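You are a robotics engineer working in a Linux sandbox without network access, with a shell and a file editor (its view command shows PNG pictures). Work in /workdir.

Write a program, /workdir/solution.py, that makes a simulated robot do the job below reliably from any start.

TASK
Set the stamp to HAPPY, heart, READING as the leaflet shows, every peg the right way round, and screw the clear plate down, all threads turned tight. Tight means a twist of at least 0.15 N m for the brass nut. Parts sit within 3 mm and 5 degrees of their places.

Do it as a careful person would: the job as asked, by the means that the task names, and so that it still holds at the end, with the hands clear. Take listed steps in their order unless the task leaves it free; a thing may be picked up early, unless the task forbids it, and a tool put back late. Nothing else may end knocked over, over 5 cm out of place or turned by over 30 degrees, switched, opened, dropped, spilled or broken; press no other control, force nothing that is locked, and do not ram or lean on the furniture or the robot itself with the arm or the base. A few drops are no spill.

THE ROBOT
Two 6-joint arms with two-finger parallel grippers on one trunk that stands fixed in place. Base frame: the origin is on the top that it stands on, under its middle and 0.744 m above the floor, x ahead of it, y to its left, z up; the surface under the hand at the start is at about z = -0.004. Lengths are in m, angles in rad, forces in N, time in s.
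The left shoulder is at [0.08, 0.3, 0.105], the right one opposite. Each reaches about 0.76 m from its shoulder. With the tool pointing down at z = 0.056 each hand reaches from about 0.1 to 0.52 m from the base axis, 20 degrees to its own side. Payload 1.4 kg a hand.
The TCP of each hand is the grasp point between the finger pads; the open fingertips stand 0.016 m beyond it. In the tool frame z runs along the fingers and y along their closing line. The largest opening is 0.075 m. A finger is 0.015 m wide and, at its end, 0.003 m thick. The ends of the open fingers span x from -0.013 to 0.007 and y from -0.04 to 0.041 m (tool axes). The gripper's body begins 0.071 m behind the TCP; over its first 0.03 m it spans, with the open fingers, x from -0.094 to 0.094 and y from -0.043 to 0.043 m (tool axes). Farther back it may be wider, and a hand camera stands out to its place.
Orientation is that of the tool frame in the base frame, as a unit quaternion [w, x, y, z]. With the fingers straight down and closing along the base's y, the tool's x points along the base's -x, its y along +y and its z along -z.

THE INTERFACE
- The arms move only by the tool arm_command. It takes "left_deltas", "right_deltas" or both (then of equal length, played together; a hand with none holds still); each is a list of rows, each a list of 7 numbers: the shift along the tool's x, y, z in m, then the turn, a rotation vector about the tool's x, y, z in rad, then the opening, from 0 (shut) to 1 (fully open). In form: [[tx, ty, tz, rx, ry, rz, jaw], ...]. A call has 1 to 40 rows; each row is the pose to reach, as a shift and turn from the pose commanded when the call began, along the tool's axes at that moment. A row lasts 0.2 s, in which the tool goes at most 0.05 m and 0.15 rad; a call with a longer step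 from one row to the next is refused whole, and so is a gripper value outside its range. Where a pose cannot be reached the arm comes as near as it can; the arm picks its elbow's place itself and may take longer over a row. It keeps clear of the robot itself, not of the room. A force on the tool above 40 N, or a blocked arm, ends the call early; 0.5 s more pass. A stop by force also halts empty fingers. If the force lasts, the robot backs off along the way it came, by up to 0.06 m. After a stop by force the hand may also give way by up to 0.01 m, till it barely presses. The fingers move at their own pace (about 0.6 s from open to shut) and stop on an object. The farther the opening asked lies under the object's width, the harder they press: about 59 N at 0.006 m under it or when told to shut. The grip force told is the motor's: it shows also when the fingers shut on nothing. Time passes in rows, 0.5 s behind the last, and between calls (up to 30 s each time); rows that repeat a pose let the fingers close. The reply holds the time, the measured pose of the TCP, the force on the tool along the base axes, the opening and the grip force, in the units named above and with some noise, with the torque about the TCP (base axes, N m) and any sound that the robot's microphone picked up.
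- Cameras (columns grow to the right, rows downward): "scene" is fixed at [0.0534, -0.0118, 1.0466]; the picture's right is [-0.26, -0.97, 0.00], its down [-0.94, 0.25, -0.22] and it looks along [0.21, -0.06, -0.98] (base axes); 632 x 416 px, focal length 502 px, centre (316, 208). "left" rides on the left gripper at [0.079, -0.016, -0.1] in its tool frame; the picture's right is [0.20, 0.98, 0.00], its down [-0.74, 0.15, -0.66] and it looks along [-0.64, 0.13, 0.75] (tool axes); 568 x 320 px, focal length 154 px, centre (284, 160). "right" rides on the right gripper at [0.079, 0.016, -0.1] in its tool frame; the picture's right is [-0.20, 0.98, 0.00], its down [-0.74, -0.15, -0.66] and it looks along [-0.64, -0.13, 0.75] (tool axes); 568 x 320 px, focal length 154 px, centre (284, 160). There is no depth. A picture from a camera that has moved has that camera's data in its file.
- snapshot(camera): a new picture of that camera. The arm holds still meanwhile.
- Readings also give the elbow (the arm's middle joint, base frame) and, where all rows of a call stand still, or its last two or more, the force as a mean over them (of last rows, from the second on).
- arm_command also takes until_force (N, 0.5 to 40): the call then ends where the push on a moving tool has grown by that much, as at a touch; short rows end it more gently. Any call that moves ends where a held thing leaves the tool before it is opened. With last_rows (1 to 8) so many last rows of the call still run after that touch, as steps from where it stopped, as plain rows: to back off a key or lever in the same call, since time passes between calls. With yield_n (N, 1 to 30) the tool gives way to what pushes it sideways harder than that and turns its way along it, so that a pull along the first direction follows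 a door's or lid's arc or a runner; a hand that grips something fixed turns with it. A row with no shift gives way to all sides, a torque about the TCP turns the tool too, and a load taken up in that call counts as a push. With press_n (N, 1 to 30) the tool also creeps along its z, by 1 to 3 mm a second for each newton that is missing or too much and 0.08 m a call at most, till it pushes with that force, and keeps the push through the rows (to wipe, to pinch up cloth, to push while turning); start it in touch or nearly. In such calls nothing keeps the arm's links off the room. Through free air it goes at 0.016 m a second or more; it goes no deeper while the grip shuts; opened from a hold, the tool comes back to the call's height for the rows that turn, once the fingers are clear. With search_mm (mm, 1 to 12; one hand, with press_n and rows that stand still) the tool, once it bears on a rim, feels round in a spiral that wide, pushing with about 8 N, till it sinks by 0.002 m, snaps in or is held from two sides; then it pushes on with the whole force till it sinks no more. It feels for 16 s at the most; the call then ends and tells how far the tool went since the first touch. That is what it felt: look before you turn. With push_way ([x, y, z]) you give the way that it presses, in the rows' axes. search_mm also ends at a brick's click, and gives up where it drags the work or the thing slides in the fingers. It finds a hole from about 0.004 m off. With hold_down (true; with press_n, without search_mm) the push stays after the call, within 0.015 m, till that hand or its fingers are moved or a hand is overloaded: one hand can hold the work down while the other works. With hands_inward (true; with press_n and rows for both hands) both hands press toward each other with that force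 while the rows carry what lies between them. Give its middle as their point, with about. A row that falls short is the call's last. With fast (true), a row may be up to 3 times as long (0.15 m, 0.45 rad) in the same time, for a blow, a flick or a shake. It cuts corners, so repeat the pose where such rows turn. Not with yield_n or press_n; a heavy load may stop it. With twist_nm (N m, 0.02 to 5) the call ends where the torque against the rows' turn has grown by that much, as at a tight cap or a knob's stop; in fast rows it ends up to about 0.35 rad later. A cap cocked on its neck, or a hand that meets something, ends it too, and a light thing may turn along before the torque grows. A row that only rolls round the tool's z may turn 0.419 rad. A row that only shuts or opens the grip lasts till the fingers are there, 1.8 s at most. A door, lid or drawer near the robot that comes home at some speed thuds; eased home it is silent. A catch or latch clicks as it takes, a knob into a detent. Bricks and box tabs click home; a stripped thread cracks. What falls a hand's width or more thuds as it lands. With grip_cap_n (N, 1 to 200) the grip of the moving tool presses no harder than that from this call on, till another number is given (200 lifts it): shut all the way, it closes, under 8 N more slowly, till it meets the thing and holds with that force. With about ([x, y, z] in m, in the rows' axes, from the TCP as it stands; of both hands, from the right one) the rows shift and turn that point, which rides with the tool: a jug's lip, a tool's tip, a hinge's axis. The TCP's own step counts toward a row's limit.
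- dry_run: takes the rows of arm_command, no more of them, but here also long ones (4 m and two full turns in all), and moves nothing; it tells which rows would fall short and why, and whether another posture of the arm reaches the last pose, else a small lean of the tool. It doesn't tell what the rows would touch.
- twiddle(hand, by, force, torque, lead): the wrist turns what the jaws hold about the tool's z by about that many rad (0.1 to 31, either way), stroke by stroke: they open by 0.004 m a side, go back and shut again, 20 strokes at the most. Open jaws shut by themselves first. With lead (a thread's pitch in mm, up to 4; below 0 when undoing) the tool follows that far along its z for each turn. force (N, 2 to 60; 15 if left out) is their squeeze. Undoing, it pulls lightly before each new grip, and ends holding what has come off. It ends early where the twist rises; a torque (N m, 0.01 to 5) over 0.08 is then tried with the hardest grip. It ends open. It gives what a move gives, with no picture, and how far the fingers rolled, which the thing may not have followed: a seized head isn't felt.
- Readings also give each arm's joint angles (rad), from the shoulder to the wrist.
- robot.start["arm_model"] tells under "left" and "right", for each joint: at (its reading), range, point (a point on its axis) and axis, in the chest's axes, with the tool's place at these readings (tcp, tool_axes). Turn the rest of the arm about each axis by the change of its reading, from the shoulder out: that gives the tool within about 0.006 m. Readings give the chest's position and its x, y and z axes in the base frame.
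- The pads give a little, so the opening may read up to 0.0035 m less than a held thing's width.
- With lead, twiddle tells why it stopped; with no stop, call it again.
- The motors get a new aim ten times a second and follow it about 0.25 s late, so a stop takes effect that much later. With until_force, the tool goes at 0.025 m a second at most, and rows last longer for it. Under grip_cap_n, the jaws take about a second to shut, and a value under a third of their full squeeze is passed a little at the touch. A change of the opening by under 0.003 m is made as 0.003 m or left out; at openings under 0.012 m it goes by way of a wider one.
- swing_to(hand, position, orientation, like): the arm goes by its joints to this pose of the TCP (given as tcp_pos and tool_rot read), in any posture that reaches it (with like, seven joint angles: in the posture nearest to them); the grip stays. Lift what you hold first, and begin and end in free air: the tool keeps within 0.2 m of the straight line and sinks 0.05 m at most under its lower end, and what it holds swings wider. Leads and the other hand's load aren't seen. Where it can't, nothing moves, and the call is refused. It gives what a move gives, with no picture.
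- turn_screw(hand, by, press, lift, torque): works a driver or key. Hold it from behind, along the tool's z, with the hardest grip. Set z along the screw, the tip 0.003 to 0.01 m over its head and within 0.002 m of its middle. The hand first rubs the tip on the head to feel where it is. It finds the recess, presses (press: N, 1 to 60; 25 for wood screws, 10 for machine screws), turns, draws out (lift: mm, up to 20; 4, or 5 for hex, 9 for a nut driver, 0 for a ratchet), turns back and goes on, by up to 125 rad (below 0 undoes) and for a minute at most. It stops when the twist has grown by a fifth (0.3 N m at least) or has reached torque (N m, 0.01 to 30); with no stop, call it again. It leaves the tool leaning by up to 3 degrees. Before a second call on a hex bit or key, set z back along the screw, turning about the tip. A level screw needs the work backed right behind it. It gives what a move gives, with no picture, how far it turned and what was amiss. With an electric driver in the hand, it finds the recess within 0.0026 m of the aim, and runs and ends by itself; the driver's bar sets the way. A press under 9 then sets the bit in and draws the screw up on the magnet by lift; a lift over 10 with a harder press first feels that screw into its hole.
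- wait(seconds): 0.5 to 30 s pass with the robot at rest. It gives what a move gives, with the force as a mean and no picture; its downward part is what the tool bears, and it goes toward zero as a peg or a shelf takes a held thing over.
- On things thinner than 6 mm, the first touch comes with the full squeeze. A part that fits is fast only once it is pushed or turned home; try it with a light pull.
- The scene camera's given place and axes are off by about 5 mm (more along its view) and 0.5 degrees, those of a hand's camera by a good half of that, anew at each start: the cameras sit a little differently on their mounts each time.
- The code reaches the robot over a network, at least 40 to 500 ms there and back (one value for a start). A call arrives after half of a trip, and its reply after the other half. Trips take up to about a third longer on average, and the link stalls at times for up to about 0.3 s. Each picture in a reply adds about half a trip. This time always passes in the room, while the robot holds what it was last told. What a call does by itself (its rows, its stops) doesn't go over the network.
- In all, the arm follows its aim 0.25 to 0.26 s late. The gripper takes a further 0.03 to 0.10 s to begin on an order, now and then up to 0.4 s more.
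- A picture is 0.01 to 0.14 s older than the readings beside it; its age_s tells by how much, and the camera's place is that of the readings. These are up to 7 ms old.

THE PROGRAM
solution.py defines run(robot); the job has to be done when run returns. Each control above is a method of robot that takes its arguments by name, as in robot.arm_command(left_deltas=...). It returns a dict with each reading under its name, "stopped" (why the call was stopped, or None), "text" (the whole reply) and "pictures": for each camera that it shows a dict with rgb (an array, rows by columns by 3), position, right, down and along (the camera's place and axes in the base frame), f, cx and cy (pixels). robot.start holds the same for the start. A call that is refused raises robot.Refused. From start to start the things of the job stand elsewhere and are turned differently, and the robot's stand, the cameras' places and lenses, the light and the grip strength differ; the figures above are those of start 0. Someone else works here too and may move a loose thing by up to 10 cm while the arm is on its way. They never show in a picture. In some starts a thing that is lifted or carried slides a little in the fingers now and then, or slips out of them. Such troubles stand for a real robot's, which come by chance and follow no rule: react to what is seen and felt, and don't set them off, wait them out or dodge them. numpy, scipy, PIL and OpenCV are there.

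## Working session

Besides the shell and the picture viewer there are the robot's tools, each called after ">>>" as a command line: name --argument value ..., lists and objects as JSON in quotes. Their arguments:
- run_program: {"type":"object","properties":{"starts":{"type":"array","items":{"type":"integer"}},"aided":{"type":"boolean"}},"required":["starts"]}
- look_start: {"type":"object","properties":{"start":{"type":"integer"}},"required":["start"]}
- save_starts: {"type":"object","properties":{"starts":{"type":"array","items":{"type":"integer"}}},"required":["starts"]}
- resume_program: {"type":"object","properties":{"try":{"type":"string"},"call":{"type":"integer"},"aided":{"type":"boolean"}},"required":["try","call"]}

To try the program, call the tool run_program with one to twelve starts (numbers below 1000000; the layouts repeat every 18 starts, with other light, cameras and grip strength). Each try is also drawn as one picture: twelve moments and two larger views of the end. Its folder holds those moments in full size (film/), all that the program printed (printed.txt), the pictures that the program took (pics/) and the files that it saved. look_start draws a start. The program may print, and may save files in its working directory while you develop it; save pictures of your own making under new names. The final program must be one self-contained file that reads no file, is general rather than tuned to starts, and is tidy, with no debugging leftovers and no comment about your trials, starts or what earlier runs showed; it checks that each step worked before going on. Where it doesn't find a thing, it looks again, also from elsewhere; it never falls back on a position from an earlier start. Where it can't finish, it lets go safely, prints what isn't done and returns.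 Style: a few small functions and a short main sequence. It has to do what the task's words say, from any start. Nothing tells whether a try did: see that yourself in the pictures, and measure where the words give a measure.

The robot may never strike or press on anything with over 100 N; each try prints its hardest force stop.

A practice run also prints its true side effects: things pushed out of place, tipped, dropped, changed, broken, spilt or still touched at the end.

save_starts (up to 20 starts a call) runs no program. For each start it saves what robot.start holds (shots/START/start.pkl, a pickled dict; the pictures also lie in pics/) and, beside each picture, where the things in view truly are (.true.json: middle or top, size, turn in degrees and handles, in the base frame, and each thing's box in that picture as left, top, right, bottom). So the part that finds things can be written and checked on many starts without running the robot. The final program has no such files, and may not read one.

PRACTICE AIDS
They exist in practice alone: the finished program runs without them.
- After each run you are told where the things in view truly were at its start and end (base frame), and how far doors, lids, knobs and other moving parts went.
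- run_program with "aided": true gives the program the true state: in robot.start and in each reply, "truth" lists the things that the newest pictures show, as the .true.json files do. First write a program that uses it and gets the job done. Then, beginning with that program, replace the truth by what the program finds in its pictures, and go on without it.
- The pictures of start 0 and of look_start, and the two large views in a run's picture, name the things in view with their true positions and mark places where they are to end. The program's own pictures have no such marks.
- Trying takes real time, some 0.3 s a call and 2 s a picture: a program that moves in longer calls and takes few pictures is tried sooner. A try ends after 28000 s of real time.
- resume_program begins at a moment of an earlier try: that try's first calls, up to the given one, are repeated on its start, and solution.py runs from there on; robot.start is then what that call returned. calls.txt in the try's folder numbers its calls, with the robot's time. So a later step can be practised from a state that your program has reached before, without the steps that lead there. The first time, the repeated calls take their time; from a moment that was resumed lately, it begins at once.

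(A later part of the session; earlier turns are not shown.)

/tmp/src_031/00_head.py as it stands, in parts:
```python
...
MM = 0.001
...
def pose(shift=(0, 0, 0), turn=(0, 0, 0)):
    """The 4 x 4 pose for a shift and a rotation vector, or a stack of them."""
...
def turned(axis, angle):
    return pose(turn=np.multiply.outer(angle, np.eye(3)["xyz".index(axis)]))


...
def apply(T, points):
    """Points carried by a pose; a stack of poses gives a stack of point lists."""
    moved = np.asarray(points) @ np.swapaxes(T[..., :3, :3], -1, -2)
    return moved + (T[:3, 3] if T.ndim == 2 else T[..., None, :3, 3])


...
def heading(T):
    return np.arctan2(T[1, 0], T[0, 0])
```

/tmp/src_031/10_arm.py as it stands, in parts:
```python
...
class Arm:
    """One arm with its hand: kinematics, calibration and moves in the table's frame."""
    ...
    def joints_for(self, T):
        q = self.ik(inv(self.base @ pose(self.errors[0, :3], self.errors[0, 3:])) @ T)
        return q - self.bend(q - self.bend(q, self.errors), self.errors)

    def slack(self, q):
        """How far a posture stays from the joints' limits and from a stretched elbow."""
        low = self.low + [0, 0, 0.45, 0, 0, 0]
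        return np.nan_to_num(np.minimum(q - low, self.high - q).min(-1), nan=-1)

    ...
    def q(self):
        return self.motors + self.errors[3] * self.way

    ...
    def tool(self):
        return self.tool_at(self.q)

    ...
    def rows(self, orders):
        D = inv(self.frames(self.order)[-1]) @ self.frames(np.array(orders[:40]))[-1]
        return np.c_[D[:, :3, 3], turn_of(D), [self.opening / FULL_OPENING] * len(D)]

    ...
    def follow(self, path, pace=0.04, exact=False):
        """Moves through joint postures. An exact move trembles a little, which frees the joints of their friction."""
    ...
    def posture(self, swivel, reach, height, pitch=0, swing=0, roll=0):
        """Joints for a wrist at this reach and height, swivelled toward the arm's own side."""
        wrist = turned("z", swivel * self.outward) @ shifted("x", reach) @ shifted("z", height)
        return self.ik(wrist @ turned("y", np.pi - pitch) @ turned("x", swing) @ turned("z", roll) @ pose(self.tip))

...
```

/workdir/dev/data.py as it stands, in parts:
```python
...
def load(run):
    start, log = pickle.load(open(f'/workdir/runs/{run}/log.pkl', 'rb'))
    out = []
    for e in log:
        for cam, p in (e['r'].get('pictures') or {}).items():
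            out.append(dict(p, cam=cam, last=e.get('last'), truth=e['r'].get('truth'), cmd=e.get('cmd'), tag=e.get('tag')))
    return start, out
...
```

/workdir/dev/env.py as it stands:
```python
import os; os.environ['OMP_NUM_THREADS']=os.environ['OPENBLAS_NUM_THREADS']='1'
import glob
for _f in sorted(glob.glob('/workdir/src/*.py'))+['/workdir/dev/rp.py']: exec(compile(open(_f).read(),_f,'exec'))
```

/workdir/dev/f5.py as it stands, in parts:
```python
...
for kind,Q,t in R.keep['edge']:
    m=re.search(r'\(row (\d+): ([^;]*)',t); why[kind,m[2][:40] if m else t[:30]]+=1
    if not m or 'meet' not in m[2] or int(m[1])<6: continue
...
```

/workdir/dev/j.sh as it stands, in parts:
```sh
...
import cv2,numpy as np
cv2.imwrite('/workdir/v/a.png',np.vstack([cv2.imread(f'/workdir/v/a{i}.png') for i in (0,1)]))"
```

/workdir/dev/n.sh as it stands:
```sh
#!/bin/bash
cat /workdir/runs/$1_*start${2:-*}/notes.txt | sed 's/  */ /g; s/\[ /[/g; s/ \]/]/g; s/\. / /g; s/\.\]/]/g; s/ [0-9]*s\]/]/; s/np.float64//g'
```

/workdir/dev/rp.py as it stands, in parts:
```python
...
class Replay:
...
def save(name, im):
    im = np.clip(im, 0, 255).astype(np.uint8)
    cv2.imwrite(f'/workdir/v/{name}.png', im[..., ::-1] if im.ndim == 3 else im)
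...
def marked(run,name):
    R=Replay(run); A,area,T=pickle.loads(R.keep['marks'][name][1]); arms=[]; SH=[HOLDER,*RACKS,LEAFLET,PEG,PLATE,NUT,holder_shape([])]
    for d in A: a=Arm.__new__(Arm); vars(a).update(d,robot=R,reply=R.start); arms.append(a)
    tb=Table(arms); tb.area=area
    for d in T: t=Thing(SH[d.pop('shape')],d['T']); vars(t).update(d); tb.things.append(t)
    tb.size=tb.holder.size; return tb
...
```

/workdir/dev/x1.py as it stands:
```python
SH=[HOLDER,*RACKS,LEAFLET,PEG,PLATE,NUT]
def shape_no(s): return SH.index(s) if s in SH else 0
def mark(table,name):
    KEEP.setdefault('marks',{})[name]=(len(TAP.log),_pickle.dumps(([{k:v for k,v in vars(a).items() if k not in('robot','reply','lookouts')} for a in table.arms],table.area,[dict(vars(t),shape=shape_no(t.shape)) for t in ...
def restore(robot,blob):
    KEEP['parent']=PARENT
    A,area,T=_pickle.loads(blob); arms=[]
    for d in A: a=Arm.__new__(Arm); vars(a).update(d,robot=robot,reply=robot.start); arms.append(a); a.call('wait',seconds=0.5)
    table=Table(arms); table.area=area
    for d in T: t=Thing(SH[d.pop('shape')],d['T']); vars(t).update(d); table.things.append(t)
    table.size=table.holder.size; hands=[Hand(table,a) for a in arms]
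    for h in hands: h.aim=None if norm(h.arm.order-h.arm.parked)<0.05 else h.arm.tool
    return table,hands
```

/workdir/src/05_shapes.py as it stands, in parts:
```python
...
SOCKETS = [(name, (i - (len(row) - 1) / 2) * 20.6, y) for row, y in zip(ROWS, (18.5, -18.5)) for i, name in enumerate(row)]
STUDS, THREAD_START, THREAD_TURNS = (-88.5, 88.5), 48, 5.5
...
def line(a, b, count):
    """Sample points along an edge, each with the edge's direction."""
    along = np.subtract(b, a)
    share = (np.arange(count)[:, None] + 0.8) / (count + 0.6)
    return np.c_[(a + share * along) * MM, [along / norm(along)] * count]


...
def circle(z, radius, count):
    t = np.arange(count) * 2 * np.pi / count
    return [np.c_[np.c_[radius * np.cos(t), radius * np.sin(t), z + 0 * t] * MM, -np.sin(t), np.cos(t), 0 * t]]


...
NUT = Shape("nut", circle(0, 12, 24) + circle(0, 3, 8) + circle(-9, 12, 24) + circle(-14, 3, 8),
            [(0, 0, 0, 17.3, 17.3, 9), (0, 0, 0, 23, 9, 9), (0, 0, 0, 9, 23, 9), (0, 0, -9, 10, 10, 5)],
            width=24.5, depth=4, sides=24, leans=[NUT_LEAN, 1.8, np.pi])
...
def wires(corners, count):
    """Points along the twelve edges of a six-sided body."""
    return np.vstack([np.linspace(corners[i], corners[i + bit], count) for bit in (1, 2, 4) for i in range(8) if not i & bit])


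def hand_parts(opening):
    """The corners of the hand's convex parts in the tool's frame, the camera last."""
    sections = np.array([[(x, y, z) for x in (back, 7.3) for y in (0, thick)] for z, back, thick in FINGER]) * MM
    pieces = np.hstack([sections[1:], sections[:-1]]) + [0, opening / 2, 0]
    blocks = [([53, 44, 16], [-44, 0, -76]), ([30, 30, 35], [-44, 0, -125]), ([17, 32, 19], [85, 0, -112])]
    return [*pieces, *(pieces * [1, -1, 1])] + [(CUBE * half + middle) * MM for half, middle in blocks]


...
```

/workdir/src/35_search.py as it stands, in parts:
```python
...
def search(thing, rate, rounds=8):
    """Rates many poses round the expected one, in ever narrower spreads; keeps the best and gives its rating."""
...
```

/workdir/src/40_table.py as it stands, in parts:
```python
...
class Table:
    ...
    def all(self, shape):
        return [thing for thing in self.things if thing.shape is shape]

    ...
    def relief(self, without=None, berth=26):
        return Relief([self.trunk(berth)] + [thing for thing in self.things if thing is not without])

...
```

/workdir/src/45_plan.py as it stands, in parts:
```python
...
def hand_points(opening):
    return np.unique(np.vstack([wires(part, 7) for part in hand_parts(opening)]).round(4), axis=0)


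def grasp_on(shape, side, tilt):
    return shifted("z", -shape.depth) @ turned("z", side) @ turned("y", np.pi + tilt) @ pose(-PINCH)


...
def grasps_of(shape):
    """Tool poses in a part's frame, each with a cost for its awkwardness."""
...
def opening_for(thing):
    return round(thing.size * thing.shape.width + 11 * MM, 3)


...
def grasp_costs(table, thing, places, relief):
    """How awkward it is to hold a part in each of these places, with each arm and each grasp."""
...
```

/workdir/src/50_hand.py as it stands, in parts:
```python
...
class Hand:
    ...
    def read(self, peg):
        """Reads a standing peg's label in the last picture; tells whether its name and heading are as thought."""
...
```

```bash
cd /workdir/dev && grep -n -A14 'def marked' rp.py; ./n.sh 029 52 | grep -E 'plan nut|SETBACK|SHORT' | cut -c1-120; cat > q1.py <<'E'
from env import *
table=marked(sys.argv[1],sys.argv[2])
if isinstance(table,tuple): table=[t for t in table if isinstance(t,Table)][0]
for a in table.arms: print(a.side,a.base[:3,3],a.low,a.high,a.links)
nut=min(table.all(NUT),key=lambda n:n.T[0,3]); print(nut.T)
grasps,awk=grasps_of(NUT)
C={b:grasp_costs(table,nut,nut.T[None],table.relief(nut,b))[0] for b in (26,17,8,0,-12,-30)}
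arm=table.arms[1]
for b in C: print(b,np.isfinite(C[b]).sum(1))
T=nut.T@grasps; q=arm.joints_for(T); s=arm.slack(q)
H=hand_points(opening_for(nut))
for g in np.flatnonzero(np.isfinite(C[-30][1])):
    P=apply(T[g],H); d=norm(P[:,:2]-arm.base[:2,3],axis=1)
    print(g,[b for b in C if np.isfinite(C[b][1,g])][0],round(float(C[-30][1,g]),2),'z',T[g,:3,2].round(2),'q',q[g].round(2),'slack',s[g].round(2),'clear',(d.min()*1000).round(),P[d.argmin(),2].round(3))
E
python3 q1.py 035_start106 plate | cut -c1-170 | head -90
```

```text
118:def marked(run,name):
119-    R=Replay(run); A,area,T=pickle.loads(R.keep['marks'][name][1]); arms=[]; SH=[HOLDER,*RACKS,LEAFLET,PEG,PLATE,NUT,holder_shape([])]
120-    for d in A: a=Arm.__new__(Arm); vars(a).update(d,robot=R,reply=R.start); arms.append(a)
121-    tb=Table(arms); tb.area=area
122-    for d in T: t=Thing(SH[d.pop('shape')],d['T']); vars(t).update(d); tb.things.append(t)
123-    tb.size=tb.holder.size; return tb
124-def views_at(run,name,count):
125-    tb=marked(run,name); R,arms,V=all_views(run); c=R.keep['marks'][name][0]; V=[v for v in V if v.call<=c][-count:]
126-    for a,b in zip(arms,tb.arms): a.errors=b.errors
127-    for v in V: v.place()
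128-    return tb,V
[55] SETBACK the pictures don't agree on the holder and the racks
[119] SETBACK the pictures don't agree on the holder and the racks
[670] SETBACK the N does not stand as it should
[798] plan nut right cost 0.05 0.23 tilt 0.0 True
[958] plan nut right cost 3.41 3.64 tilt -12.0 True
[961] plan nut right cost 3.4 3.76 tilt -12.0 True
[962] plan nut right cost 3.54 3.91 tilt -12.0 True
[963] plan nut right cost 3.67 4.0 tilt 12.0 True
[964] plan nut right cost 3.75 4.07 tilt 12.0 True
[965] plan nut right cost 3.84 4.17 tilt 12.0 True
[966] plan nut right cost 3.85 4.17 tilt 12.0 True
[967] plan nut right cost 3.91 4.24 tilt 12.0 True
[973] SHORT clock: 2600.0
[976] SHORT clock: 2603.8
[979] SHORT clock: 2607.6
[982] SHORT clock: 2611.5
[985] SETBACK the fingers did not close on the nut
[1076] plan nut right cost 3.35 3.74 tilt -12.0 True
[1079] plan nut right cost 3.43 3.77 tilt 12.0 True
[1080] plan nut right cost 3.43 3.77 tilt 12.0 True
[1081] plan nut right cost 3.39 3.78 tilt -12.0 True
[1082] plan nut right cost 3.45 3.84 tilt -12.0 True
[1083] plan nut right cost 3.63 4.01 tilt -12.0 True
[1084] plan nut right cost 3.56 4.23 tilt -25.0 True
[1085] plan nut right cost 4.07 4.41 tilt 12.0 True
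[1086] plan nut right cost 3.79 4.46 tilt 25.0 True
left [0.0602 0.3    0.1051] [-3.0194 -1.536  -0.2053 -1.2955 -1.5359 -2.0594] [2.5831 2.0593 2.8141 1.7763 1.5359 2.0595] [0.02   0.264  0.2523 0.074 ]
right [ 0.0602 -0.3     0.1051] [-2.583  -1.5357 -0.2056 -1.2956 -1.5358 -2.0594] [3.0195 2.0597 2.8138 1.7762 1.536  2.0595] [0.02   0.2641 0.2522 0.074 ]
[[ 0.3339 -0.9423  0.0237  0.1432]
 [ 0.9418  0.3345  0.0329 -0.3131]
 [-0.039   0.0113  0.9992  0.0177]
 [ 0.      0.      0.      1.    ]]
26 [0 0]
17 [0 0]
8 [0 0]
0 [0 0]
-12 [ 1 24]
-30 [ 1 65]
14 -30 0.44 z [ 0.12  0.37 -0.92] q [-0.5  -0.72  2.41  1.52 -0.41 -1.75] slack 0.26 clear 40.0 0.086
16 -30 0.2 z [ 0.05  0.16 -0.99] q [-0.04 -0.75  2.41  1.43 -0.19 -1.27] slack 0.34 clear 40.0 0.086
18 -12 0.16 z [-0.02 -0.03 -1.  ] q [ 0.29 -0.62  2.39  1.39 -0.01 -0.94] slack 0.39 clear 41.0 0.088
20 -12 0.21 z [-0.09 -0.23 -0.97] q [ 0.51 -0.4   2.36  1.37  0.12 -0.71] slack 0.4 clear 47.0 0.088
22 -12 0.31 z [-0.16 -0.43 -0.89] q [ 0.65 -0.13  2.3   1.38  0.21 -0.54] slack 0.4 clear 52.0 0.142
54 -12 0.26 z [-0.01  0.17 -0.98] q [-0.04 -0.74  2.41  1.48 -0.2  -1.53] slack 0.3 clear 42.0 0.092
56 -12 0.16 z [-0.02 -0.03 -1.  ] q [ 0.35 -0.67  2.41  1.43 -0.01 -1.14] slack 0.35 clear 42.0 0.088
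58 -12 0.21 z [-0.04 -0.24 -0.97] q [ 0.62 -0.49  2.4   1.4   0.13 -0.85] slack 0.38 clear 41.0 0.088
60 -12 0.31 z [-0.05 -0.45 -0.89] q [ 0.81 -0.22  2.37  1.38  0.23 -0.64] slack 0.4 clear 46.0 0.084
92 -12 0.35 z [-0.06  0.17 -0.98] q [-0.04 -0.72  2.4   1.52 -0.2  -1.8 ] slack 0.26 clear 38.0 0.096
94 -12 0.22 z [-0.02 -0.03 -1.  ] q [ 0.39 -0.74  2.43  1.47 -0.01 -1.37] slack 0.3 clear 37.0 0.088
96 -30 0.25 z [ 0.01 -0.24 -0.97] q [ 0.74 -0.59  2.44  1.43  0.15 -1.01] slack 0.34 clear 37.0 0.085
98 -30 0.33 z [ 0.06 -0.45 -0.89] q [ 0.98 -0.33  2.43  1.4   0.26 -0.73] slack 0.38 clear 37.0 0.085
132 -30 0.3 z [-0.02 -0.03 -1.  ] q [ 0.4  -0.81  2.45  1.52 -0.01 -1.62] slack 0.25 clear 28.0 0.088
134 -30 0.33 z [ 0.07 -0.22 -0.97] q [ 0.84 -0.72  2.48  1.49  0.16 -1.16] slack 0.29 clear 28.0 0.081
136 -30 0.41 z [ 0.16 -0.41 -0.9 ] q [ 1.17 -0.47  2.49  1.44  0.27 -0.8 ] slack 0.32 clear 28.0 0.077
400 -30 0.36 z [ 0.13  0.1  -0.99] q [-1.15 -0.86  2.49  1.53 -0.18  1.29] slack 0.25 clear 19.0 0.078
436 -30 0.27 z [-0.02 -0.03 -1.  ] q [-0.62 -0.81  2.44  1.5   0.02  1.55] slack 0.27 clear 32.0 0.121
438 -30 0.26 z [ 0.09  0.14 -0.99] q [-1.05 -0.72  2.46  1.46 -0.17  1.12] slack 0.31 clear 32.0 0.082
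440 -30 0.34 z [ 0.22  0.32 -0.92] q [-1.36 -0.48  2.46  1.42 -0.3   0.78] slack 0.35 clear 32.0 0.078
442 -30 0.45 z [ 0.35  0.5  -0.79] q [-1.56 -0.12  2.43  1.37 -0.38  0.52] slack 0.38 clear 32.0 0.077
472 -30 0.35 z [-0.09 -0.23 -0.97] q [-0.18 -0.73  2.4   1.51  0.21  1.74] slack 0.26 clear 40.0 0.128
474 -30 0.19 z [-0.02 -0.03 -1.  ] q [-0.6  -0.74  2.42  1.45  0.02  1.31] slack 0.32 clear 40.0 0.089
476 -30 0.2 z [ 0.05  0.16 -0.99] q [-0.95 -0.6   2.42  1.42 -0.15  0.96] slack 0.36 clear 40.0 0.085
478 -30 0.28 z [ 0.12  0.37 -0.92] q [-1.18 -0.35  2.4   1.39 -0.27  0.7 ] slack 0.39 clear 40.0 0.086
480 -12 0.44 z [ 0.2   0.58 -0.79] q [-1.34 -0.01  2.35  1.37 -0.35  0.49] slack 0.41 clear 46.0 0.078
510 -12 0.26 z [-0.04 -0.24 -0.97] q [-0.18 -0.74  2.41  1.47  0.22  1.47] slack 0.31 clear 41.0 0.089
512 -12 0.16 z [-0.02 -0.03 -1.  ] q [-0.56 -0.68  2.4   1.41  0.02  1.09] slack 0.36 clear 41.0 0.088
514 -12 0.2 z [-0.01  0.17 -0.98] q [-0.83 -0.5   2.38  1.38 -0.13  0.82] slack 0.39 clear 43.0 0.089
516 -12 0.28 z [ 0.01  0.39 -0.92] q [-1.01 -0.24  2.34  1.37 -0.24  0.61] slack 0.4 clear 50.0 0.086
518 -12 0.44 z [ 0.03  0.62 -0.79] q [-1.14  0.08  2.26  1.39 -0.31  0.44] slack 0.39 clear 55.0 0.154
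546 -30 0.47 z [ 0.06 -0.45 -0.89] q [ 0.29 -0.72  2.42  1.52  0.42  1.69] slack 0.25 clear 37.0 0.085
548 -12 0.21 z [ 0.01 -0.24 -0.97] q [-0.17 -0.76  2.41  1.42  0.2   1.21] slack 0.35 clear 37.0 0.085
550 -12 0.16 z [-0.02 -0.03 -1.  ] q [-0.5  -0.62  2.38  1.38  0.02  0.89] slack 0.4 clear 41.0 0.089
552 -12 0.2 z [-0.06  0.17 -0.98] q [-0.71 -0.41  2.34  1.36 -0.11  0.67] slack 0.41 clear 50.0 0.089
554 -12 0.29 z [-0.1   0.39 -0.92] q [-0.86 -0.15  2.28  1.38 -0.2   0.51] slack 0.4 clear 51.0 0.144
584 -30 0.35 z [ 0.16 -0.41 -0.9 ] q [ 0.28 -0.83  2.45  1.48  0.42  1.4 ] slack 0.3 clear 28.0 0.087
586 -30 0.21 z [ 0.07 -0.22 -0.97] q [-0.17 -0.77  2.42  1.38  0.18  0.95] slack 0.39 clear 33.0 0.116
588 -12 0.16 z [-0.02 -0.03 -1.  ] q [-0.43 -0.58  2.37  1.35  0.02  0.7 ] slack 0.42 clear 46.0 0.12
590 -12 0.2 z [-0.11  0.16 -0.98] q [-0.59 -0.34  2.31  1.35 -0.09  0.53] slack 0.42 clear 41.0 0.132
592 -12 0.29 z [-0.2   0.35 -0.91] q [-0.7  -0.08  2.22  1.38 -0.16  0.41] slack 0.39 clear 42.0 0.153
622 -30 0.3 z [ 0.25 -0.35 -0.9 ] q [ 0.25 -0.94  2.47  1.44  0.38  1.07] slack 0.34 clear 18.0 0.107
624 -30 0.21 z [ 0.11 -0.19 -0.98] q [-0.15 -0.78  2.42  1.35  0.14  0.69] slack 0.39 clear 36.0 0.117
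626 -30 0.16 z [-0.02 -0.03 -1.  ] q [-0.36 -0.54  2.35  1.33  0.01  0.51] slack 0.44 clear 27.0 0.121
628 -30 0.2 z [-0.16  0.13 -0.98] q [-0.47 -0.29  2.28  1.35 -0.07  0.39] slack 0.43 clear 27.0 0.136
630 -30 0.29 z [-0.3   0.29 -0.91] q [-0.55 -0.02  2.18  1.4  -0.12  0.31] slack 0.38 clear 32.0 0.154
660 -30 0.3 z [ 0.33 -0.27 -0.91] q [ 0.17 -1.05  2.49  1.4   0.3   0.71] slack 0.33 clear 20.0 0.179
668 -30 0.3 z [-0.37  0.21 -0.91] q [-0.4   0.02  2.15  1.4  -0.08  0.2 ] slack 0.37 clear 31.0 0.155
698 -30 0.29 z [ 0.38 -0.17 -0.91] q [ 0.04 -1.12  2.5   1.37  0.16  0.33] slack 0.32 clear 23.0 0.084
706 -30 0.3 z [-0.42  0.11 -0.9 ] q [-0.25  0.04  2.13  1.41 -0.03  0.1 ] slack 0.37 clear 37.0 0.155
736 -30 1.09 z [ 0.4  -0.06 -0.91] q [-0.12 -1.14  2.5   1.36 -0.01 -0.06] slack 0.31 clear 21.0 0.084
744 -12 0.31 z [-0.44  0.   -0.9 ] q [-0.1   0.05  2.13  1.41  0.01 -0.01] slack 0.36 clear 40.0 0.154
774 -30 0.29 z [ 0.39  0.05 -0.92] q [-0.28 -1.11  2.5   1.37 -0.18 -0.44] slack 0.32 clear 24.0 0.178
812 -30 0.28 z [ 0.36  0.15 -0.92] q [-0.4  -1.03  2.48  1.4  -0.3  -0.81] slack 0.33 clear 20.0 0.107
814 -30 0.2 z [ 0.16  0.06 -0.98] q [-0.08 -0.78  2.42  1.33 -0.1  -0.52] slack 0.39 clear 21.0 0.107
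820 -30 0.31 z [-0.4  -0.21 -0.89] q [ 0.19  0.03  2.16  1.4   0.1  -0.22] slack 0.37 clear 30.0 0.154
850 -30 0.28 z [ 0.3   0.24 -0.92] q [-0.48 -0.93  2.46  1.44 -0.38 -1.15] slack 0.34 clear 20.0 0.108
852 -30 0.2 z [ 0.13  0.1  -0.99] q [-0.06 -0.77  2.42  1.36 -0.14 -0.76] slack 0.39 clear 34.0 0.116
854 -30 0.16 z [-0.02 -0.03 -1.  ] q [ 0.15 -0.54  2.36  1.34 -0.   -0.56] slack 0.44 clear 31.0 0.161
856 -30 0.21 z [-0.18 -0.17 -0.97] q [ 0.27 -0.28  2.29  1.35  0.08 -0.43] slack 0.43 clear 30.0 0.177
858 -30 0.31 z [-0.34 -0.3  -0.89] q [ 0.34 -0.01  2.2   1.39  0.14 -0.33] slack 0.38 clear 33.0 0.155
888 -30 0.33 z [ 0.22  0.32 -0.92] q [-0.51 -0.82  2.44  1.48 -0.41 -1.47] slack 0.3 clear 32.0 0.079
890 -30 0.2 z [ 0.09  0.14 -0.99] q [-0.05 -0.76  2.42  1.39 -0.17 -1.01] slack 0.38 clear 33.0 0.117
892 -12 0.16 z [-0.02 -0.03 -1.  ] q [ 0.22 -0.57  2.38  1.36 -0.   -0.74] slack 0.42 clear 44.0 0.088
894 -30 0.21 z [-0.14 -0.2  -0.97] q [ 0.39 -0.33  2.32  1.36  0.1  -0.57] slack 0.42 clear 44.0 0.146
```

```bash
cd /workdir/dev && cat rs.sh; cat x7.py; cat mk.sh; ls; cat hook.py 2>/dev/null | head -60
```

```text
#!/bin/bash
# rs.sh run mark file : build a solution that resumes at a mark
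cd /workdir; python3 - $1 $2 <<'PY'
import pickle,sys,glob
n,b=pickle.load(open(glob.glob('runs/'+sys.argv[1].replace(':','_*start'))[0]+'/log.pkl','rb'))[2]['marks'][sys.argv[2]]
import base64; open('/tmp/blob.py','w').write(f'import base64\nPARENT={sys.argv[1].replace(":","_start")!r}\nBLOB=base64.b64decode({base64.b64encode(b)!r})\n'); print('call',n)
PY
dev/mk.sh dev/x1.py /tmp/blob.py $3
_job=run; _Table=Table
def run(robot):
    global Table, Arm
    table,hands=restore(robot,BLOB); table.setbacks=0; empty_sockets(table)
    steps = {"setting the pegs": set_pegs, "putting the plate on": set_plate, "screwing the nuts down": set_nuts}
    for _ in range(8):
        try:
            clear_hands(hands); table.survey(); mark(table, f'survey{_}')
            for name, step in list(steps.items()):
                step(table, hands); mark(table, step.__name__[4:]); del steps[name]
        except Trouble as trouble:
            print(f"Setback: {trouble}."); note('SETBACK', trouble); table.setbacks += 1
        if not steps or table.setbacks > 3: break
    clear_hands(hands); print('left:',list(steps))
#!/bin/bash
# mk.sh [extra files] : build solution.py with the dev hook
cd /workdir; cat src/*.py "$@" dev/hook.py > solution.py; python3 -m py_compile solution.py
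b1.py
b10.py
b11.py
b2.py
b3.py
b4.py
b5.py
b6.py
b7.py
b8.py
b9.py
c0.py
c1.py
c2.py
c3.py
c4.py
c5.py
c6.py
c7.py
c8.py
cams004.pkl
d1.py
d2.py
d3.py
d4.py
d5.py
data.py
e1.py
e2.py
ed.py
edge.py
env.py
exp_base.py
f1.py
f2.py
f3.py
f4.py
f5.py
f6.py
f7.py
f8.py
f9.py
g.py
h1.py
h10.py
h11.py
h12.py
h2.py
h3.py
h4.py
h5.py
h6.py
h7.py
h8.py
h9.py
hook.py
j.sh
kin.py
lint.py
m1.py
m2.py
m3.py
mk.sh
n.sh
par.sh
q1.py
re.sh
rp.py
rs.sh
sb.py
sm.py
st.py
t0.py
t1.py
t2.py
t3.py
vis.py
x0.py
x1.py
x2.py
x3.py
x4.py
x7.py


# ---- development wrapper
import pickle as _pickle, traceback as _tb, time as _time
np.set_printoptions(precision=4, suppress=True, linewidth=200)
class _Tap:
    def __init__(self, robot):
        self._robot, self.Refused, self.start, self.log, self.clock = robot, robot.Refused, robot.start, [], 0
    def __getattr__(self, name):
        def call(**kw):
            try: r = getattr(self._robot, name)(**kw)
            except self.Refused as e:
                self.log.append((name, kw, str(e))); raise
            self.log.append((name, kw, _lean(r)))
            for l in r.get("text", "").split("\n"):
                if l[:4] not in ("left", "righ", "ches", "cloc", "pict", "") and name != "snapshot": note("TEXT", l[:150])
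            self.clock = r.get("clock", self.clock); return r
        return call
def _lean(r):
    r = dict(r)
    if r.get("pictures"): r["pictures"] = {c: {k: v for k, v in p.items() if k != "rgb"} for c, p in r["pictures"].items()}
    return r
NOTES = []; KEEP = {}
def note(*a):
    NOTES.append(f"[{len(TAP.log)} {TAP.clock:.0f}s] " + " ".join(str(x) for x in a))
_run = run
def run(robot):
    global TAP
    TAP = _Tap(robot); t0 = _time.process_time()
    try: _run(TAP)
    except Exception: print(_tb.format_exc()[-900:])
    finally:
        note("cpu", round(_time.process_time() - t0), "rss", __import__("resource").getrusage(0).ru_maxrss // 1024)
        _pickle.dump((_lean(robot.start), TAP.log, KEEP), open("log.pkl", "wb")); open("notes.txt", "w").write("\n".join(NOTES) + "\n")
```

```bash
cd /workdir && cat > dev/x8.py <<'E'
import re
def run(robot):
    arm=Arm(robot,'right'); arm.errors*=0; arm.opening=0.033
    arm.follow([arm.posture(0,0.25,0.15,0)])
    rng=np.random.default_rng(1); out=[]; KEEP['dry']=out
    while len(out)<700:
        az=rng.uniform(-0.9,0.9); z=rng.choice([0.018,0.018,0.045])
        G=turned('z',rng.uniform(-np.pi,np.pi))@grasp_on(NUT,0,rng.uniform(-1.05,1.05))
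        rs=np.linspace(0.157,0.04,40)
        T=pose(np.c_[arm.base[0,3]+rs*np.cos(az),arm.base[1,3]+rs*np.sin(az),z+0*rs])@G
        q=arm.joints_for(T); ok=np.minimum.accumulate(arm.slack(q)>0.02)
        if ok.sum()<8: continue
        try: text=robot.dry_run(right_deltas=arm.rows(q[ok]).tolist())['text']
        except robot.Refused as e: print(e); continue
        out.append((az,z,G,rs[ok],q[ok],T[ok],text))
E
dev/mk.sh dev/x1.py dev/x8.py && echo ok
```

```text
ok
```

>>> run_program --starts '[16]'

```text
start 16: the program ran to its end; ended at 222 s after 702 calls; force stops 0; side effects: none; picture: runs/036_start16/film.png
truly, at the start (base frame, m): stamp holder middle [0.349, 0.054, 0.03], turned 135.0 degrees; letter a peg middle [0.418, 0.282, 0.025], turned -100.0 degrees; letter a peg middle [0.412, 0.245, 0.025], turned -100.0 degrees; letter d peg middle [0.377, 0.289, 0.025], turned -100.0 degrees; letter e peg middle [0.371, 0.252, 0.025], turned -100.0 degrees; letter g peg middle [0.345, 0.171, 0.019], turned 175.0 degrees; letter h peg middle [0.292, 0.315, 0.025], turned -45.0 degrees; letter i peg middle [0.33, 0.259, 0.025], turned -100.0 degrees; letter n peg middle [0.347, -0.105, 0.008], turned -31.0 degrees; letter p peg middle [0.357, -0.228, 0.025], turned -151.0 degrees; letter p peg middle [0.292, -0.16, 0.025], turned -103.0 degrees; letter r peg middle [0.283, -0.196, 0.025], turned -103.0 degrees; letter y peg middle [0.211, -0.155, 0.025], turned -166.0 degrees; heart peg middle [0.172, -0.196, 0.025], turned -135.0 degrees; press plate middle [0.374, 0.4, 0.028], turned 14.0 degrees; brass nut middle [0.258, -0.323, 0.012], turned 78.0 degrees
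truly, at the end (base frame, m): stamp holder middle [0.349, 0.054, 0.03], turned 135.0 degrees; letter a peg middle [0.418, 0.282, 0.025], turned -100.0 degrees; letter a peg middle [0.412, 0.245, 0.025], turned -100.0 degrees; letter d peg middle [0.377, 0.289, 0.025], turned -100.0 degrees; letter e peg middle [0.371, 0.252, 0.025], turned -100.0 degrees; letter g peg middle [0.345, 0.171, 0.019], turned 175.0 degrees; letter h peg middle [0.292, 0.315, 0.025], turned -45.0 degrees; letter i peg middle [0.33, 0.259, 0.025], turned -100.0 degrees; letter n peg middle [0.347, -0.105, 0.008], turned -31.0 degrees; letter p peg middle [0.357, -0.228, 0.025], turned -151.0 degrees; letter p peg middle [0.292, -0.16, 0.025], turned -103.0 degrees; letter r peg middle [0.283, -0.196, 0.025], turned -103.0 degrees; letter y peg middle [0.211, -0.155, 0.025], turned -166.0 degrees; heart peg middle [0.172, -0.196, 0.025], turned -135.0 degrees; press plate middle [0.374, 0.4, 0.028], turned 14.0 degrees; brass nut middle [0.258, -0.323, 0.012], turned 78.0 degrees
```

```bash
cd /workdir/dev && cat > q2.py <<'E'
from env import *
import re,collections
R=Replay('036_start16'); arm=Arm(R,'right'); D=R.keep['dry']
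H=hand_points(0.033); parts=[wires(p,15) for p in hand_parts(0.033)]
why=collections.Counter(); rows=[]
for az,z,G,rs,q,T,text in D:
    m=re.search(r'\(row (\d+): ([^;]*)',text)
    why[m.group(2) if m else 'ok']+=1
    if m and 'body' in m.group(2):
        k=int(m.group(1))-1
        P=[apply(T[k],p) for p in parts]; d=[norm(p[:,:2]-arm.base[:2,3],axis=1) for p in P]
        j=int(np.argmin([x.min() for x in d])); i=d[j].argmin()
        rows.append((rs[k]*1000,d[j][i]*1000,P[j][i,2]*1000,j,*parts[j][i]*1000,*q[k],z,k))
print(why); rows=np.array(rows); np.save('/tmp/dry.npy',rows)
print(np.percentile(rows[:,1],[0,5,25,50,75,95,100]))
import matplotlib; matplotlib.use('Agg'); import matplotlib.pyplot as plt
f,ax=plt.subplots(1,3,figsize=(15,5))
c=ax[0].scatter(rows[:,1],rows[:,2],c=rows[:,3],cmap='tab20',s=10); plt.colorbar(c)
X=[]
for az,z,G,rs,q,T,text in D:
    if z>0.02: continue
    m=re.search(r'\(row (\d+): ([^;]*)',text); r=rs[int(m.group(1))-1]+0.003 if m else rs[-1]
    g=turned('z',-az)@G; X.append((np.degrees(np.arctan2(-g[0,1],g[1,1])),np.degrees(np.arcsin(g[2,0])),r*1000,m is None))
X=np.array(X); c=ax[1].scatter(abs(X[:,0]),X[:,1],c=X[:,2],cmap='turbo',s=np.where(X[:,3],15,50),vmin=40,vmax=110); plt.colorbar(c)
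ax[2].scatter(rows[:,1],rows[:,8],c=rows[:,3],cmap='tab20',s=10)
plt.savefig('/workdir/v/a.png')
E
python3 q2.py
```

```text
Counter({"the arm would meet the robot's body": 693, 'ok': 7})
[  1.128   10.2567  39.8755  55.4732  62.4724  82.5986 135.9325]Traceback (most recent call last):
  File "/workdir/dev/q2.py", line 16, in <module>
    import matplotlib; matplotlib.use('Agg'); import matplotlib.pyplot as plt
    ^^^^^^^^^^^^^^^^^
ModuleNotFoundError: No module named 'matplotlib'
```

```bash
cd /workdir/dev && sed -i '/^import matplotlib/,$d' q2.py && cat >> q2.py <<'E'
def scat(x,y,c,xl,yl,cl):
    im=np.full((500,500,3),255,np.uint8); col=cv2.applyColorMap(np.uint8(np.clip((c-cl[0])/(cl[1]-cl[0]),0,1)*255)[:,None],cv2.COLORMAP_TURBO)[:,0,::-1]
    for t in range(0,500,50):
        cv2.line(im,(t,0),(t,500),(220,)*3); cv2.line(im,(0,t),(500,t),(220,)*3)
        cv2.putText(im,'%g'%(xl[0]+(xl[1]-xl[0])*t/500),(t,495),0,0.4,0); cv2.putText(im,'%g'%(yl[1]-(yl[1]-yl[0])*t/500),(0,t),0,0.4,0)
    for a,b,k in zip(x,y,col): cv2.circle(im,(int((a-xl[0])/(xl[1]-xl[0])*500),int((yl[1]-b)/(yl[1]-yl[0])*500)),4,k.tolist(),-1)
    return im
X=[]
for az,z,G,rs,q,T,text in D:
    if z>0.02: continue
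    m=re.search(r'\(row (\d+): ([^;]*)',text); r=rs[int(m.group(1))-1]+0.003 if m else rs[-1]
    g=turned('z',-az)@G; X.append((np.degrees(np.arctan2(-g[0,1],g[1,1])),np.degrees(np.arcsin(g[2,0])),r*1000,m is None))
X=np.array(X)
save('a',np.hstack([scat(rows[:,1],rows[:,2],rows[:,3],(0,150),(0,200),(0,12)),scat(abs(X[:,0]),X[:,1],X[:,2],(0,180),(-60,60),(40,120)),scat(rows[:,1],rows[:,8],rows[:,9],(0,150),(-1.5,1),(2,2.7))]))
E
python3 q2.py
```

```text
Counter({"the arm would meet the robot's body": 693, 'ok': 7})
[  1.128   10.2567  39.8755  55.4732  62.4724  82.5986 135.9325]
```

View /workdir/v/a.png

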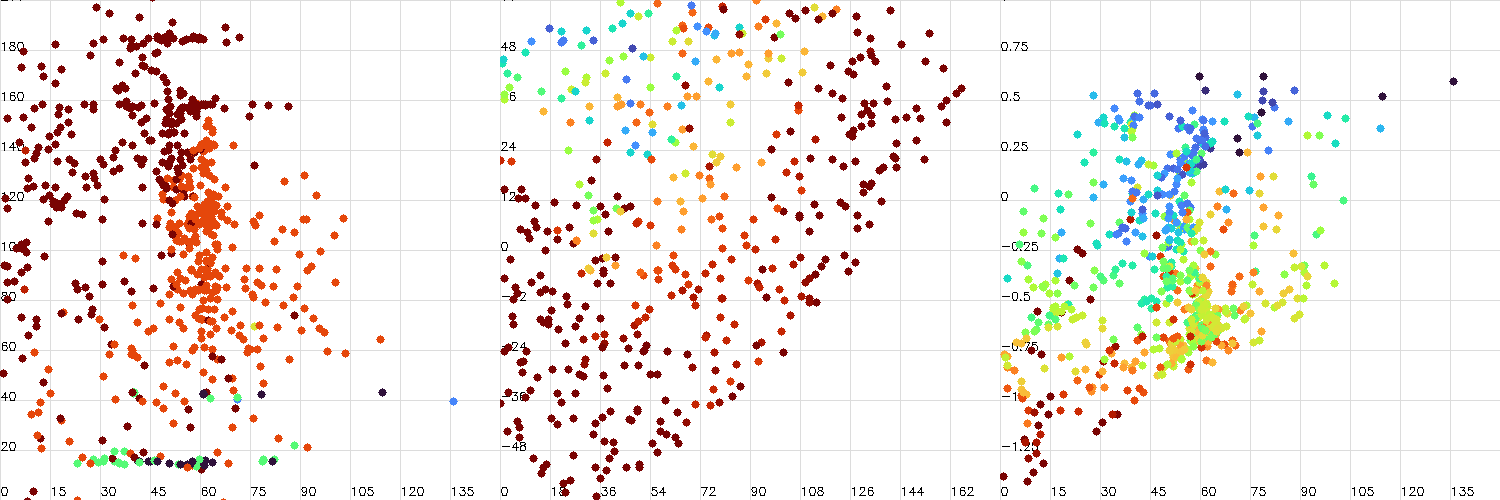

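```bash
cd /workdir/dev && grep -n -A12 'def glances' rp.py; cat > q3.py <<'E'
from env import *
import re
for d in sorted(glob.glob('/workdir/runs/03[0145]_*')+glob.glob('/workdir/runs/03[7-9]_*')+glob.glob('/workdir/runs/04*')):
    keep=pickle.load(open(d+'/log.pkl','rb'))[2]; V=keep.get('views',{}); L=open(d+'/notes.txt').read().split('\n'); n=0
    for l in L:
        m=re.match(r'\[(\d+) \d+s\] (PECK|plan) nut(.*)',l)
        if not m: continue
        if m.group(2)=='plan': n=0; side=m.group(3).split()[0]; continue
        n+=1; c=int(m.group(1)); T,tool,things,held=V[c]
        if held is None: continue
        H,size=things[0][1],things[0][2]; N=things[held][1]; loc=(inv(H)@N)[:3,3]; x=np.sign(loc[0])*88.5
        off=loc-np.array([x,0,THREAD_START])*MM*size
        if off[2]<(9.5*size-8+2.8)*MM:
            w=H[:3,:3]@off; ty=tool[:3,1]; tx=np.cross(ty,[0,0,-1])
            print(d[-11:],side[0],n,'x',int(x),'holder',(off*1000).round(1),'tool',(np.array([tx@w,ty@w])*1000).round(1),'tilt',np.degrees(np.arcsin(tool[2,0])).round(),'head',np.degrees(heading(inv(H)@tool)).round(),round(size,3))
E
python3 q3.py
```

```text
110:def glances(run):
111-    """the views of a run's glances, with the things as then believed"""
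112-    R,arms,V=all_views(run); out={}; SH={s.name:s for s in (HOLDER,LEAFLET,PEG,PLATE,NUT)}
113-    for v in V:
114-        if v.call in R.keep['views']:
115-            v.T,v.tool,th,h=R.keep['views'][v.call]; v.things=[Thing([HOLDER,*RACKS,LEAFLET,PEG,PLATE,NUT,holder_shape([])][s] if isinstance(s,int) else SH.get(s) or RACKS[i-1],T,k,n) for i,(s,T,k,n) in enumerate(th)]
116-            v.held=None if h is None else v.things[h]; out[v.call]=v
117-    return out
118-def marked(run,name):
119-    R=Replay(run); A,area,T=pickle.loads(R.keep['marks'][name][1]); arms=[]; SH=[HOLDER,*RACKS,LEAFLET,PEG,PLATE,NUT,holder_shape([])]
120-    for d in A: a=Arm.__new__(Arm); vars(a).update(d,robot=R,reply=R.start); arms.append(a)
121-    tb=Table(arms); tb.area=area
122-    for d in T: t=Thing(SH[d.pop('shape')],d['T']); vars(t).update(d); tb.things.append(t)
030_start54 r 1 x -88 holder [-0.3  0.8  3. ] tool [-0.8  0.3] tilt 0.0 head -90.0 1.008
030_start54 r 1 x 88 holder [-0.1 -0.7  4.1] tool [-0.7 -0.1] tilt 25.0 head 90.0 1.008
030_start56 r 1 x -88 holder [-0.5  0.5  1.8] tool [-0.5  0.5] tilt -1.0 head -90.0 0.927
030_start57 r 1 x -88 holder [0.3 0.1 1.8] tool [ 0.4 -0. ] tilt -1.0 head 15.0 0.918
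030_start57 r 1 x 88 holder [-0.3 -0.8  1.6] tool [-0.3  0.8] tilt -0.0 head -0.0 0.918
030_start58 r 1 x -88 holder [-0.5 -1.4  0.5] tool [-0.6 -1.3] tilt -0.0 head 136.0 0.905
030_start61 r 4 x 88 holder [ 0.7 -0.5  1.4] tool [-0.5 -0.6] tilt -13.0 head -165.0 0.943
030_start67 r 1 x 88 holder [-1.1 -0.1  3.6] tool [-1.  -0.4] tilt -0.0 head 30.0 0.946
030_start69 r 1 x 88 holder [0.3 0.1 2. ] tool [-0.3  0. ] tilt -40.0 head -165.0 0.993
030_start71 r 3 x -88 holder [ 0.6 -0.1  2.6] tool [-0.4 -0.4] tilt 12.0 head -150.0 0.914
031_start73 r 1 x -88 holder [ 0.  -0.3  0.5] tool [-0.1 -0.3] tilt -0.0 head 165.0 0.953
031_start73 r 11 x 88 holder [-1.1  1.2  0.7] tool [-1.7 -0.1] tilt -0.0 head -45.0 0.953
031_start77 r 6 x -88 holder [ 0.6 -0.1  1.2] tool [-0.6  0.2] tilt -0.0 head 150.0 0.918
031_start78 r 1 x -88 holder [0.7 0.8 1.6] tool [-0.8 -0.6] tilt 0.0 head -90.0 0.987
031_start78 r 12 x 88 holder [-0.1  1.7  0.9] tool [-1.5 -0.7] tilt 12.0 head -60.0 0.987
031_start79 r 8 x -88 holder [-2.4  1.3  3.5] tool [0.8 2.6] tilt -0.0 head -135.0 0.945
031_start79 r 1 x -88 holder [-0.1  0.3  1.6] tool [0.3 0.1] tilt -0.0 head 120.0 0.945
031_start79 r 1 x 88 holder [-0.1 -1.7 -0.4] tool [-1.7 -0.1] tilt 12.0 head 89.0 0.945
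031_start80 l 1 x -88 holder [ 0.8 -0.7  1.8] tool [-0.5  1. ] tilt 12.0 head 75.0 0.98
031_start80 r 4 x 88 holder [-0.   1.   0.8] tool [-0.8 -0.5] tilt 1.0 head -60.0 0.98
031_start81 r 1 x -88 holder [-0.1  0.3  2.1] tool [0.3 0.1] tilt -0.0 head 120.0 0.902
031_start81 r 6 x 88 holder [-0.2 -1.6  0.8] tool [-1.6 -0.2] tilt 12.0 head 90.0 0.902
031_start82 r 6 x -88 holder [1.2 0.7 2.1] tool [-1.2 -0.7] tilt -1.0 head -120.0 1.025
031_start82 r 1 x 88 holder [0.5 0.  1.3] tool [ 0.1 -0.5] tilt -1.0 head -75.0 1.025
031_start83 r 1 x -88 holder [0.2 0.7 1.6] tool [-0.  -0.7] tilt 1.0 head -16.0 0.951
031_start83 r 1 x 88 holder [ 2.   1.1 -0.1] tool [-2.2 -0.6] tilt -25.0 head -135.0 0.951
031_start86 r 3 x -88 holder [-1.   0.3  2.2] tool [-0.9 -0.5] tilt -0.0 head 15.0 1.045
031_start86 r 1 x 88 holder [-0.6  0.3  3. ] tool [-0.1  0.7] tilt 12.0 head -105.0 1.045
034_start77 r 1 x 88 holder [0.  0.3 1.6] tool [-0.3 -0.1] tilt 40.0 head -75.0 0.918
35_start101 r 1 x -88 holder [-0.5 -1.   1.3] tool [-0.6 -0.9] tilt -0.0 head 120.0 0.951
35_start101 r 2 x 88 holder [0.6 0.3 0.7] tool [-0.6 -0.3] tilt -25.0 head -134.0 0.951
35_start102 l 1 x -88 holder [-0.2 -0.5  0.5] tool [-0.5  0.1] tilt -1.0 head 60.0 0.907
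35_start102 r 4 x 88 holder [-1.9  0.5  1.7] tool [1.7 0.9] tilt -26.0 head -165.0 0.907
35_start105 r 1 x -88 holder [-0.2 -0.5  0.3] tool [ 0.3 -0.4] tilt -0.0 head -165.0 0.994
35_start105 r 1 x 88 holder [0.5 0.3 0.2] tool [-0.2  0.5] tilt -25.0 head 135.0 0.994
35_start106 r 2 x -88 holder [ 0.3 -0.4  1.5] tool [0.4 0.2] tilt 12.0 head -29.0 0.912
35_start107 r 3 x -88 holder [2.  1.4 0.8] tool [-2.4  0.2] tilt 12.0 head -150.0 0.915
35_start107 l 1 x -88 holder [ 0.7 -0.7  1.8] tool [-1.1 -0. ] tilt -0.0 head 135.0 0.915
35_start107 r 2 x 88 holder [-0.5  0.4  2. ] tool [-0.5 -0.4] tilt -0.0 head 0.0 0.915
035_start90 r 4 x -88 holder [0.7 1.7 0.5] tool [-1.9 -0.2] tilt 0.0 head -106.0 1.007
035_start90 r 1 x 88 holder [0.5 0.  2.1] tool [-0.5  0.3] tilt -12.0 head 150.0 1.007
035_start92 r 1 x -88 holder [0.3 0.5 1.7] tool [-0.5 -0.3] tilt -0.0 head -90.0 0.926
035_start92 r 1 x 88 holder [ 0.1 -0.4  2.1] tool [-0.3 -0.2] tilt -25.0 head 135.0 0.926
035_start94 r 1 x -88 holder [ 0.4 -0.8  2.5] tool [-0.8 -0.3] tilt -0.0 head 136.0 0.906
035_start94 r 4 x 88 holder [0.6 0.9 1.6] tool [-0.7 -0.8] tilt 1.0 head -75.0 0.906
035_start97 r 1 x -88 holder [0.3 0.5 0.4] tool [-0.3 -0.5] tilt 0.0 head -60.0 0.943
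035_start97 r 1 x 88 holder [-0.7 -0.5  0.6] tool [-0.3 -0.8] tilt 12.0 head 105.0 0.943
035_start99 r 10 x -88 holder [ 0.2 -1.3  1.4] tool [-1.3 -0.4] tilt 1.0 head 120.0 0.903
035_start99 r 5 x 88 holder [-0.1 -1.1  0.2] tool [-1.1 -0.1] tilt 12.0 head 90.0 0.903
```

```bash
cd /workdir/dev && cat > q4.py <<'E'
from env import *
import re,collections
S=collections.defaultdict(list)
for d in sorted(sum((glob.glob(f'/workdir/runs/{a}_*') for a in sys.argv[1:]),[])):
    keep=pickle.load(open(d+'/log.pkl','rb'))[2]; V=keep.get('views',{}); L=open(d+'/notes.txt').read().split('\n'); n=0
    for l in L:
        m=re.match(r'\[(\d+) \d+s\] (PECK|plan) (\w+)(.*)',l)
        if not m: continue
        if m.group(2)=='plan': n=0; side=m.group(4).split()[0]; continue
        n+=1; c=int(m.group(1)); name=m.group(3); kind=name if name in('nut','plate') else 'peg'; row=[]
        for cc in (c,max(k for k in V if k<c)):
            T,tool,things,held=V[cc]
            if held is None: break
            H,size=things[0][1],things[0][2]; N=things[held][1]; drop={'peg':43,'nut':14,'plate':30}[kind]
            loc=apply(inv(H)@N,[0,0,-drop*MM*size])
            seats=np.array({'peg':[(x,y,22) for nm,x,y in SOCKETS if nm==name],'nut':[(x,0,48) for x in STUDS],'plate':[(0,0,52)]}[kind])-[0,0,drop]
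            off=min(loc-seats*MM*size,key=norm); w=H[:3,:3]@off; ty=tool[:3,1]; tx=np.cross(ty,[0,0,-1])
            row+=[tx@w*1000,ty@w*1000,off[2]*1000]
        else:
            ok=row[2]<{'peg':21*size-6,'nut':9.5*size-8,'plate':22*size-8}[kind]+2.8
            S[kind,side,'ok' if ok else 'FAIL','first' if n==1 else 'later'].append(row)
for k in sorted(S):
    a=np.array(S[k]); print(k,len(a),'after',np.median(a[:,:2],0).round(2),a[:,:2].std(0).round(2),'before',np.median(a[:,3:5],0).round(2),a[:,3:5].std(0).round(2))
E
python3 q4.py 030 031 035
```

```text
('nut', 'left', 'ok', 'first') 3 after [-0.68  0.11] [0.27 0.46] before [-0.21  0.3 ] [0.44 0.21]
('nut', 'right', 'FAIL', 'first') 27 after [0.32 0.54] [1.28 1.08] before [0.16 0.32] [1.   1.07]
('nut', 'right', 'FAIL', 'later') 80 after [1.04 1.05] [1.63 1.82] before [-0.03 -0.23] [1.27 1.4 ]
('nut', 'right', 'ok', 'first') 26 after [-0.34 -0.23] [0.56 0.5 ] before [-0.33 -0.15] [0.99 0.88]
('nut', 'right', 'ok', 'later') 19 after [-0.73 -0.34] [0.89 0.69] before [-0.57 -0.01] [1.23 0.73]
('peg', 'left', 'FAIL', 'first') 38 after [-1.15  0.2 ] [1.53 1.76] before [ 0.12 -0.2 ] [0.8  0.94]
('peg', 'left', 'FAIL', 'later') 118 after [-0.58  0.87] [2.56 2.23] before [-0.16 -0.03] [1.56 1.17]
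('peg', 'left', 'ok', 'first') 170 after [0.01 0.1 ] [0.48 0.36] before [ 0.16 -0.11] [0.83 0.91]
('peg', 'left', 'ok', 'later') 93 after [0.32 0.04] [0.66 0.33] before [ 0.37 -0.06] [1.13 1.06]
('peg', 'right', 'FAIL', 'first') 29 after [-1.51  0.56] [1.28 1.22] before [-0.14 -0.38] [0.77 0.61]
('peg', 'right', 'FAIL', 'later') 38 after [-1.73 -0.17] [1.51 1.24] before [-0.14 -0.01] [1.28 0.82]
('peg', 'right', 'ok', 'first') 151 after [ 0.05 -0.01] [0.49 0.42] before [ 0.06 -0.01] [0.81 0.82]
('peg', 'right', 'ok', 'later') 45 after [0.22 0.07] [0.77 0.34] before [ 0.31 -0.17] [1.   0.81]
('plate', 'left', 'FAIL', 'first') 4 after [-1.01  0.55] [2.2  0.72] before [-1.03  0.65] [0.8  0.58]
('plate', 'left', 'ok', 'first') 21 after [ 0.44 -0.25] [0.81 0.43] before [ 0.4  -0.33] [0.93 0.72]
('plate', 'left', 'ok', 'later') 3 after [-0.26 -0.1 ] [0.21 0.2 ] before [-1.3  -0.02] [0.86 0.52]
('plate', 'right', 'FAIL', 'first') 2 after [-1.34  0.43] [2.56 0.13] before [ 0.45 -0.59] [0.55 0.17]
('plate', 'right', 'FAIL', 'later') 2 after [1.07 0.13] [0.07 0.36] before [-0.05  0.21] [0.88 0.12]
('plate', 'right', 'ok', 'first') 1 after [1.75 0.41] [0. 0.] before [0.02 0.02] [0. 0.]
('plate', 'right', 'ok', 'later') 2 after [0.16 0.92] [0.   0.47] before [-0.08 -0.09] [0.04 0.27]
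```

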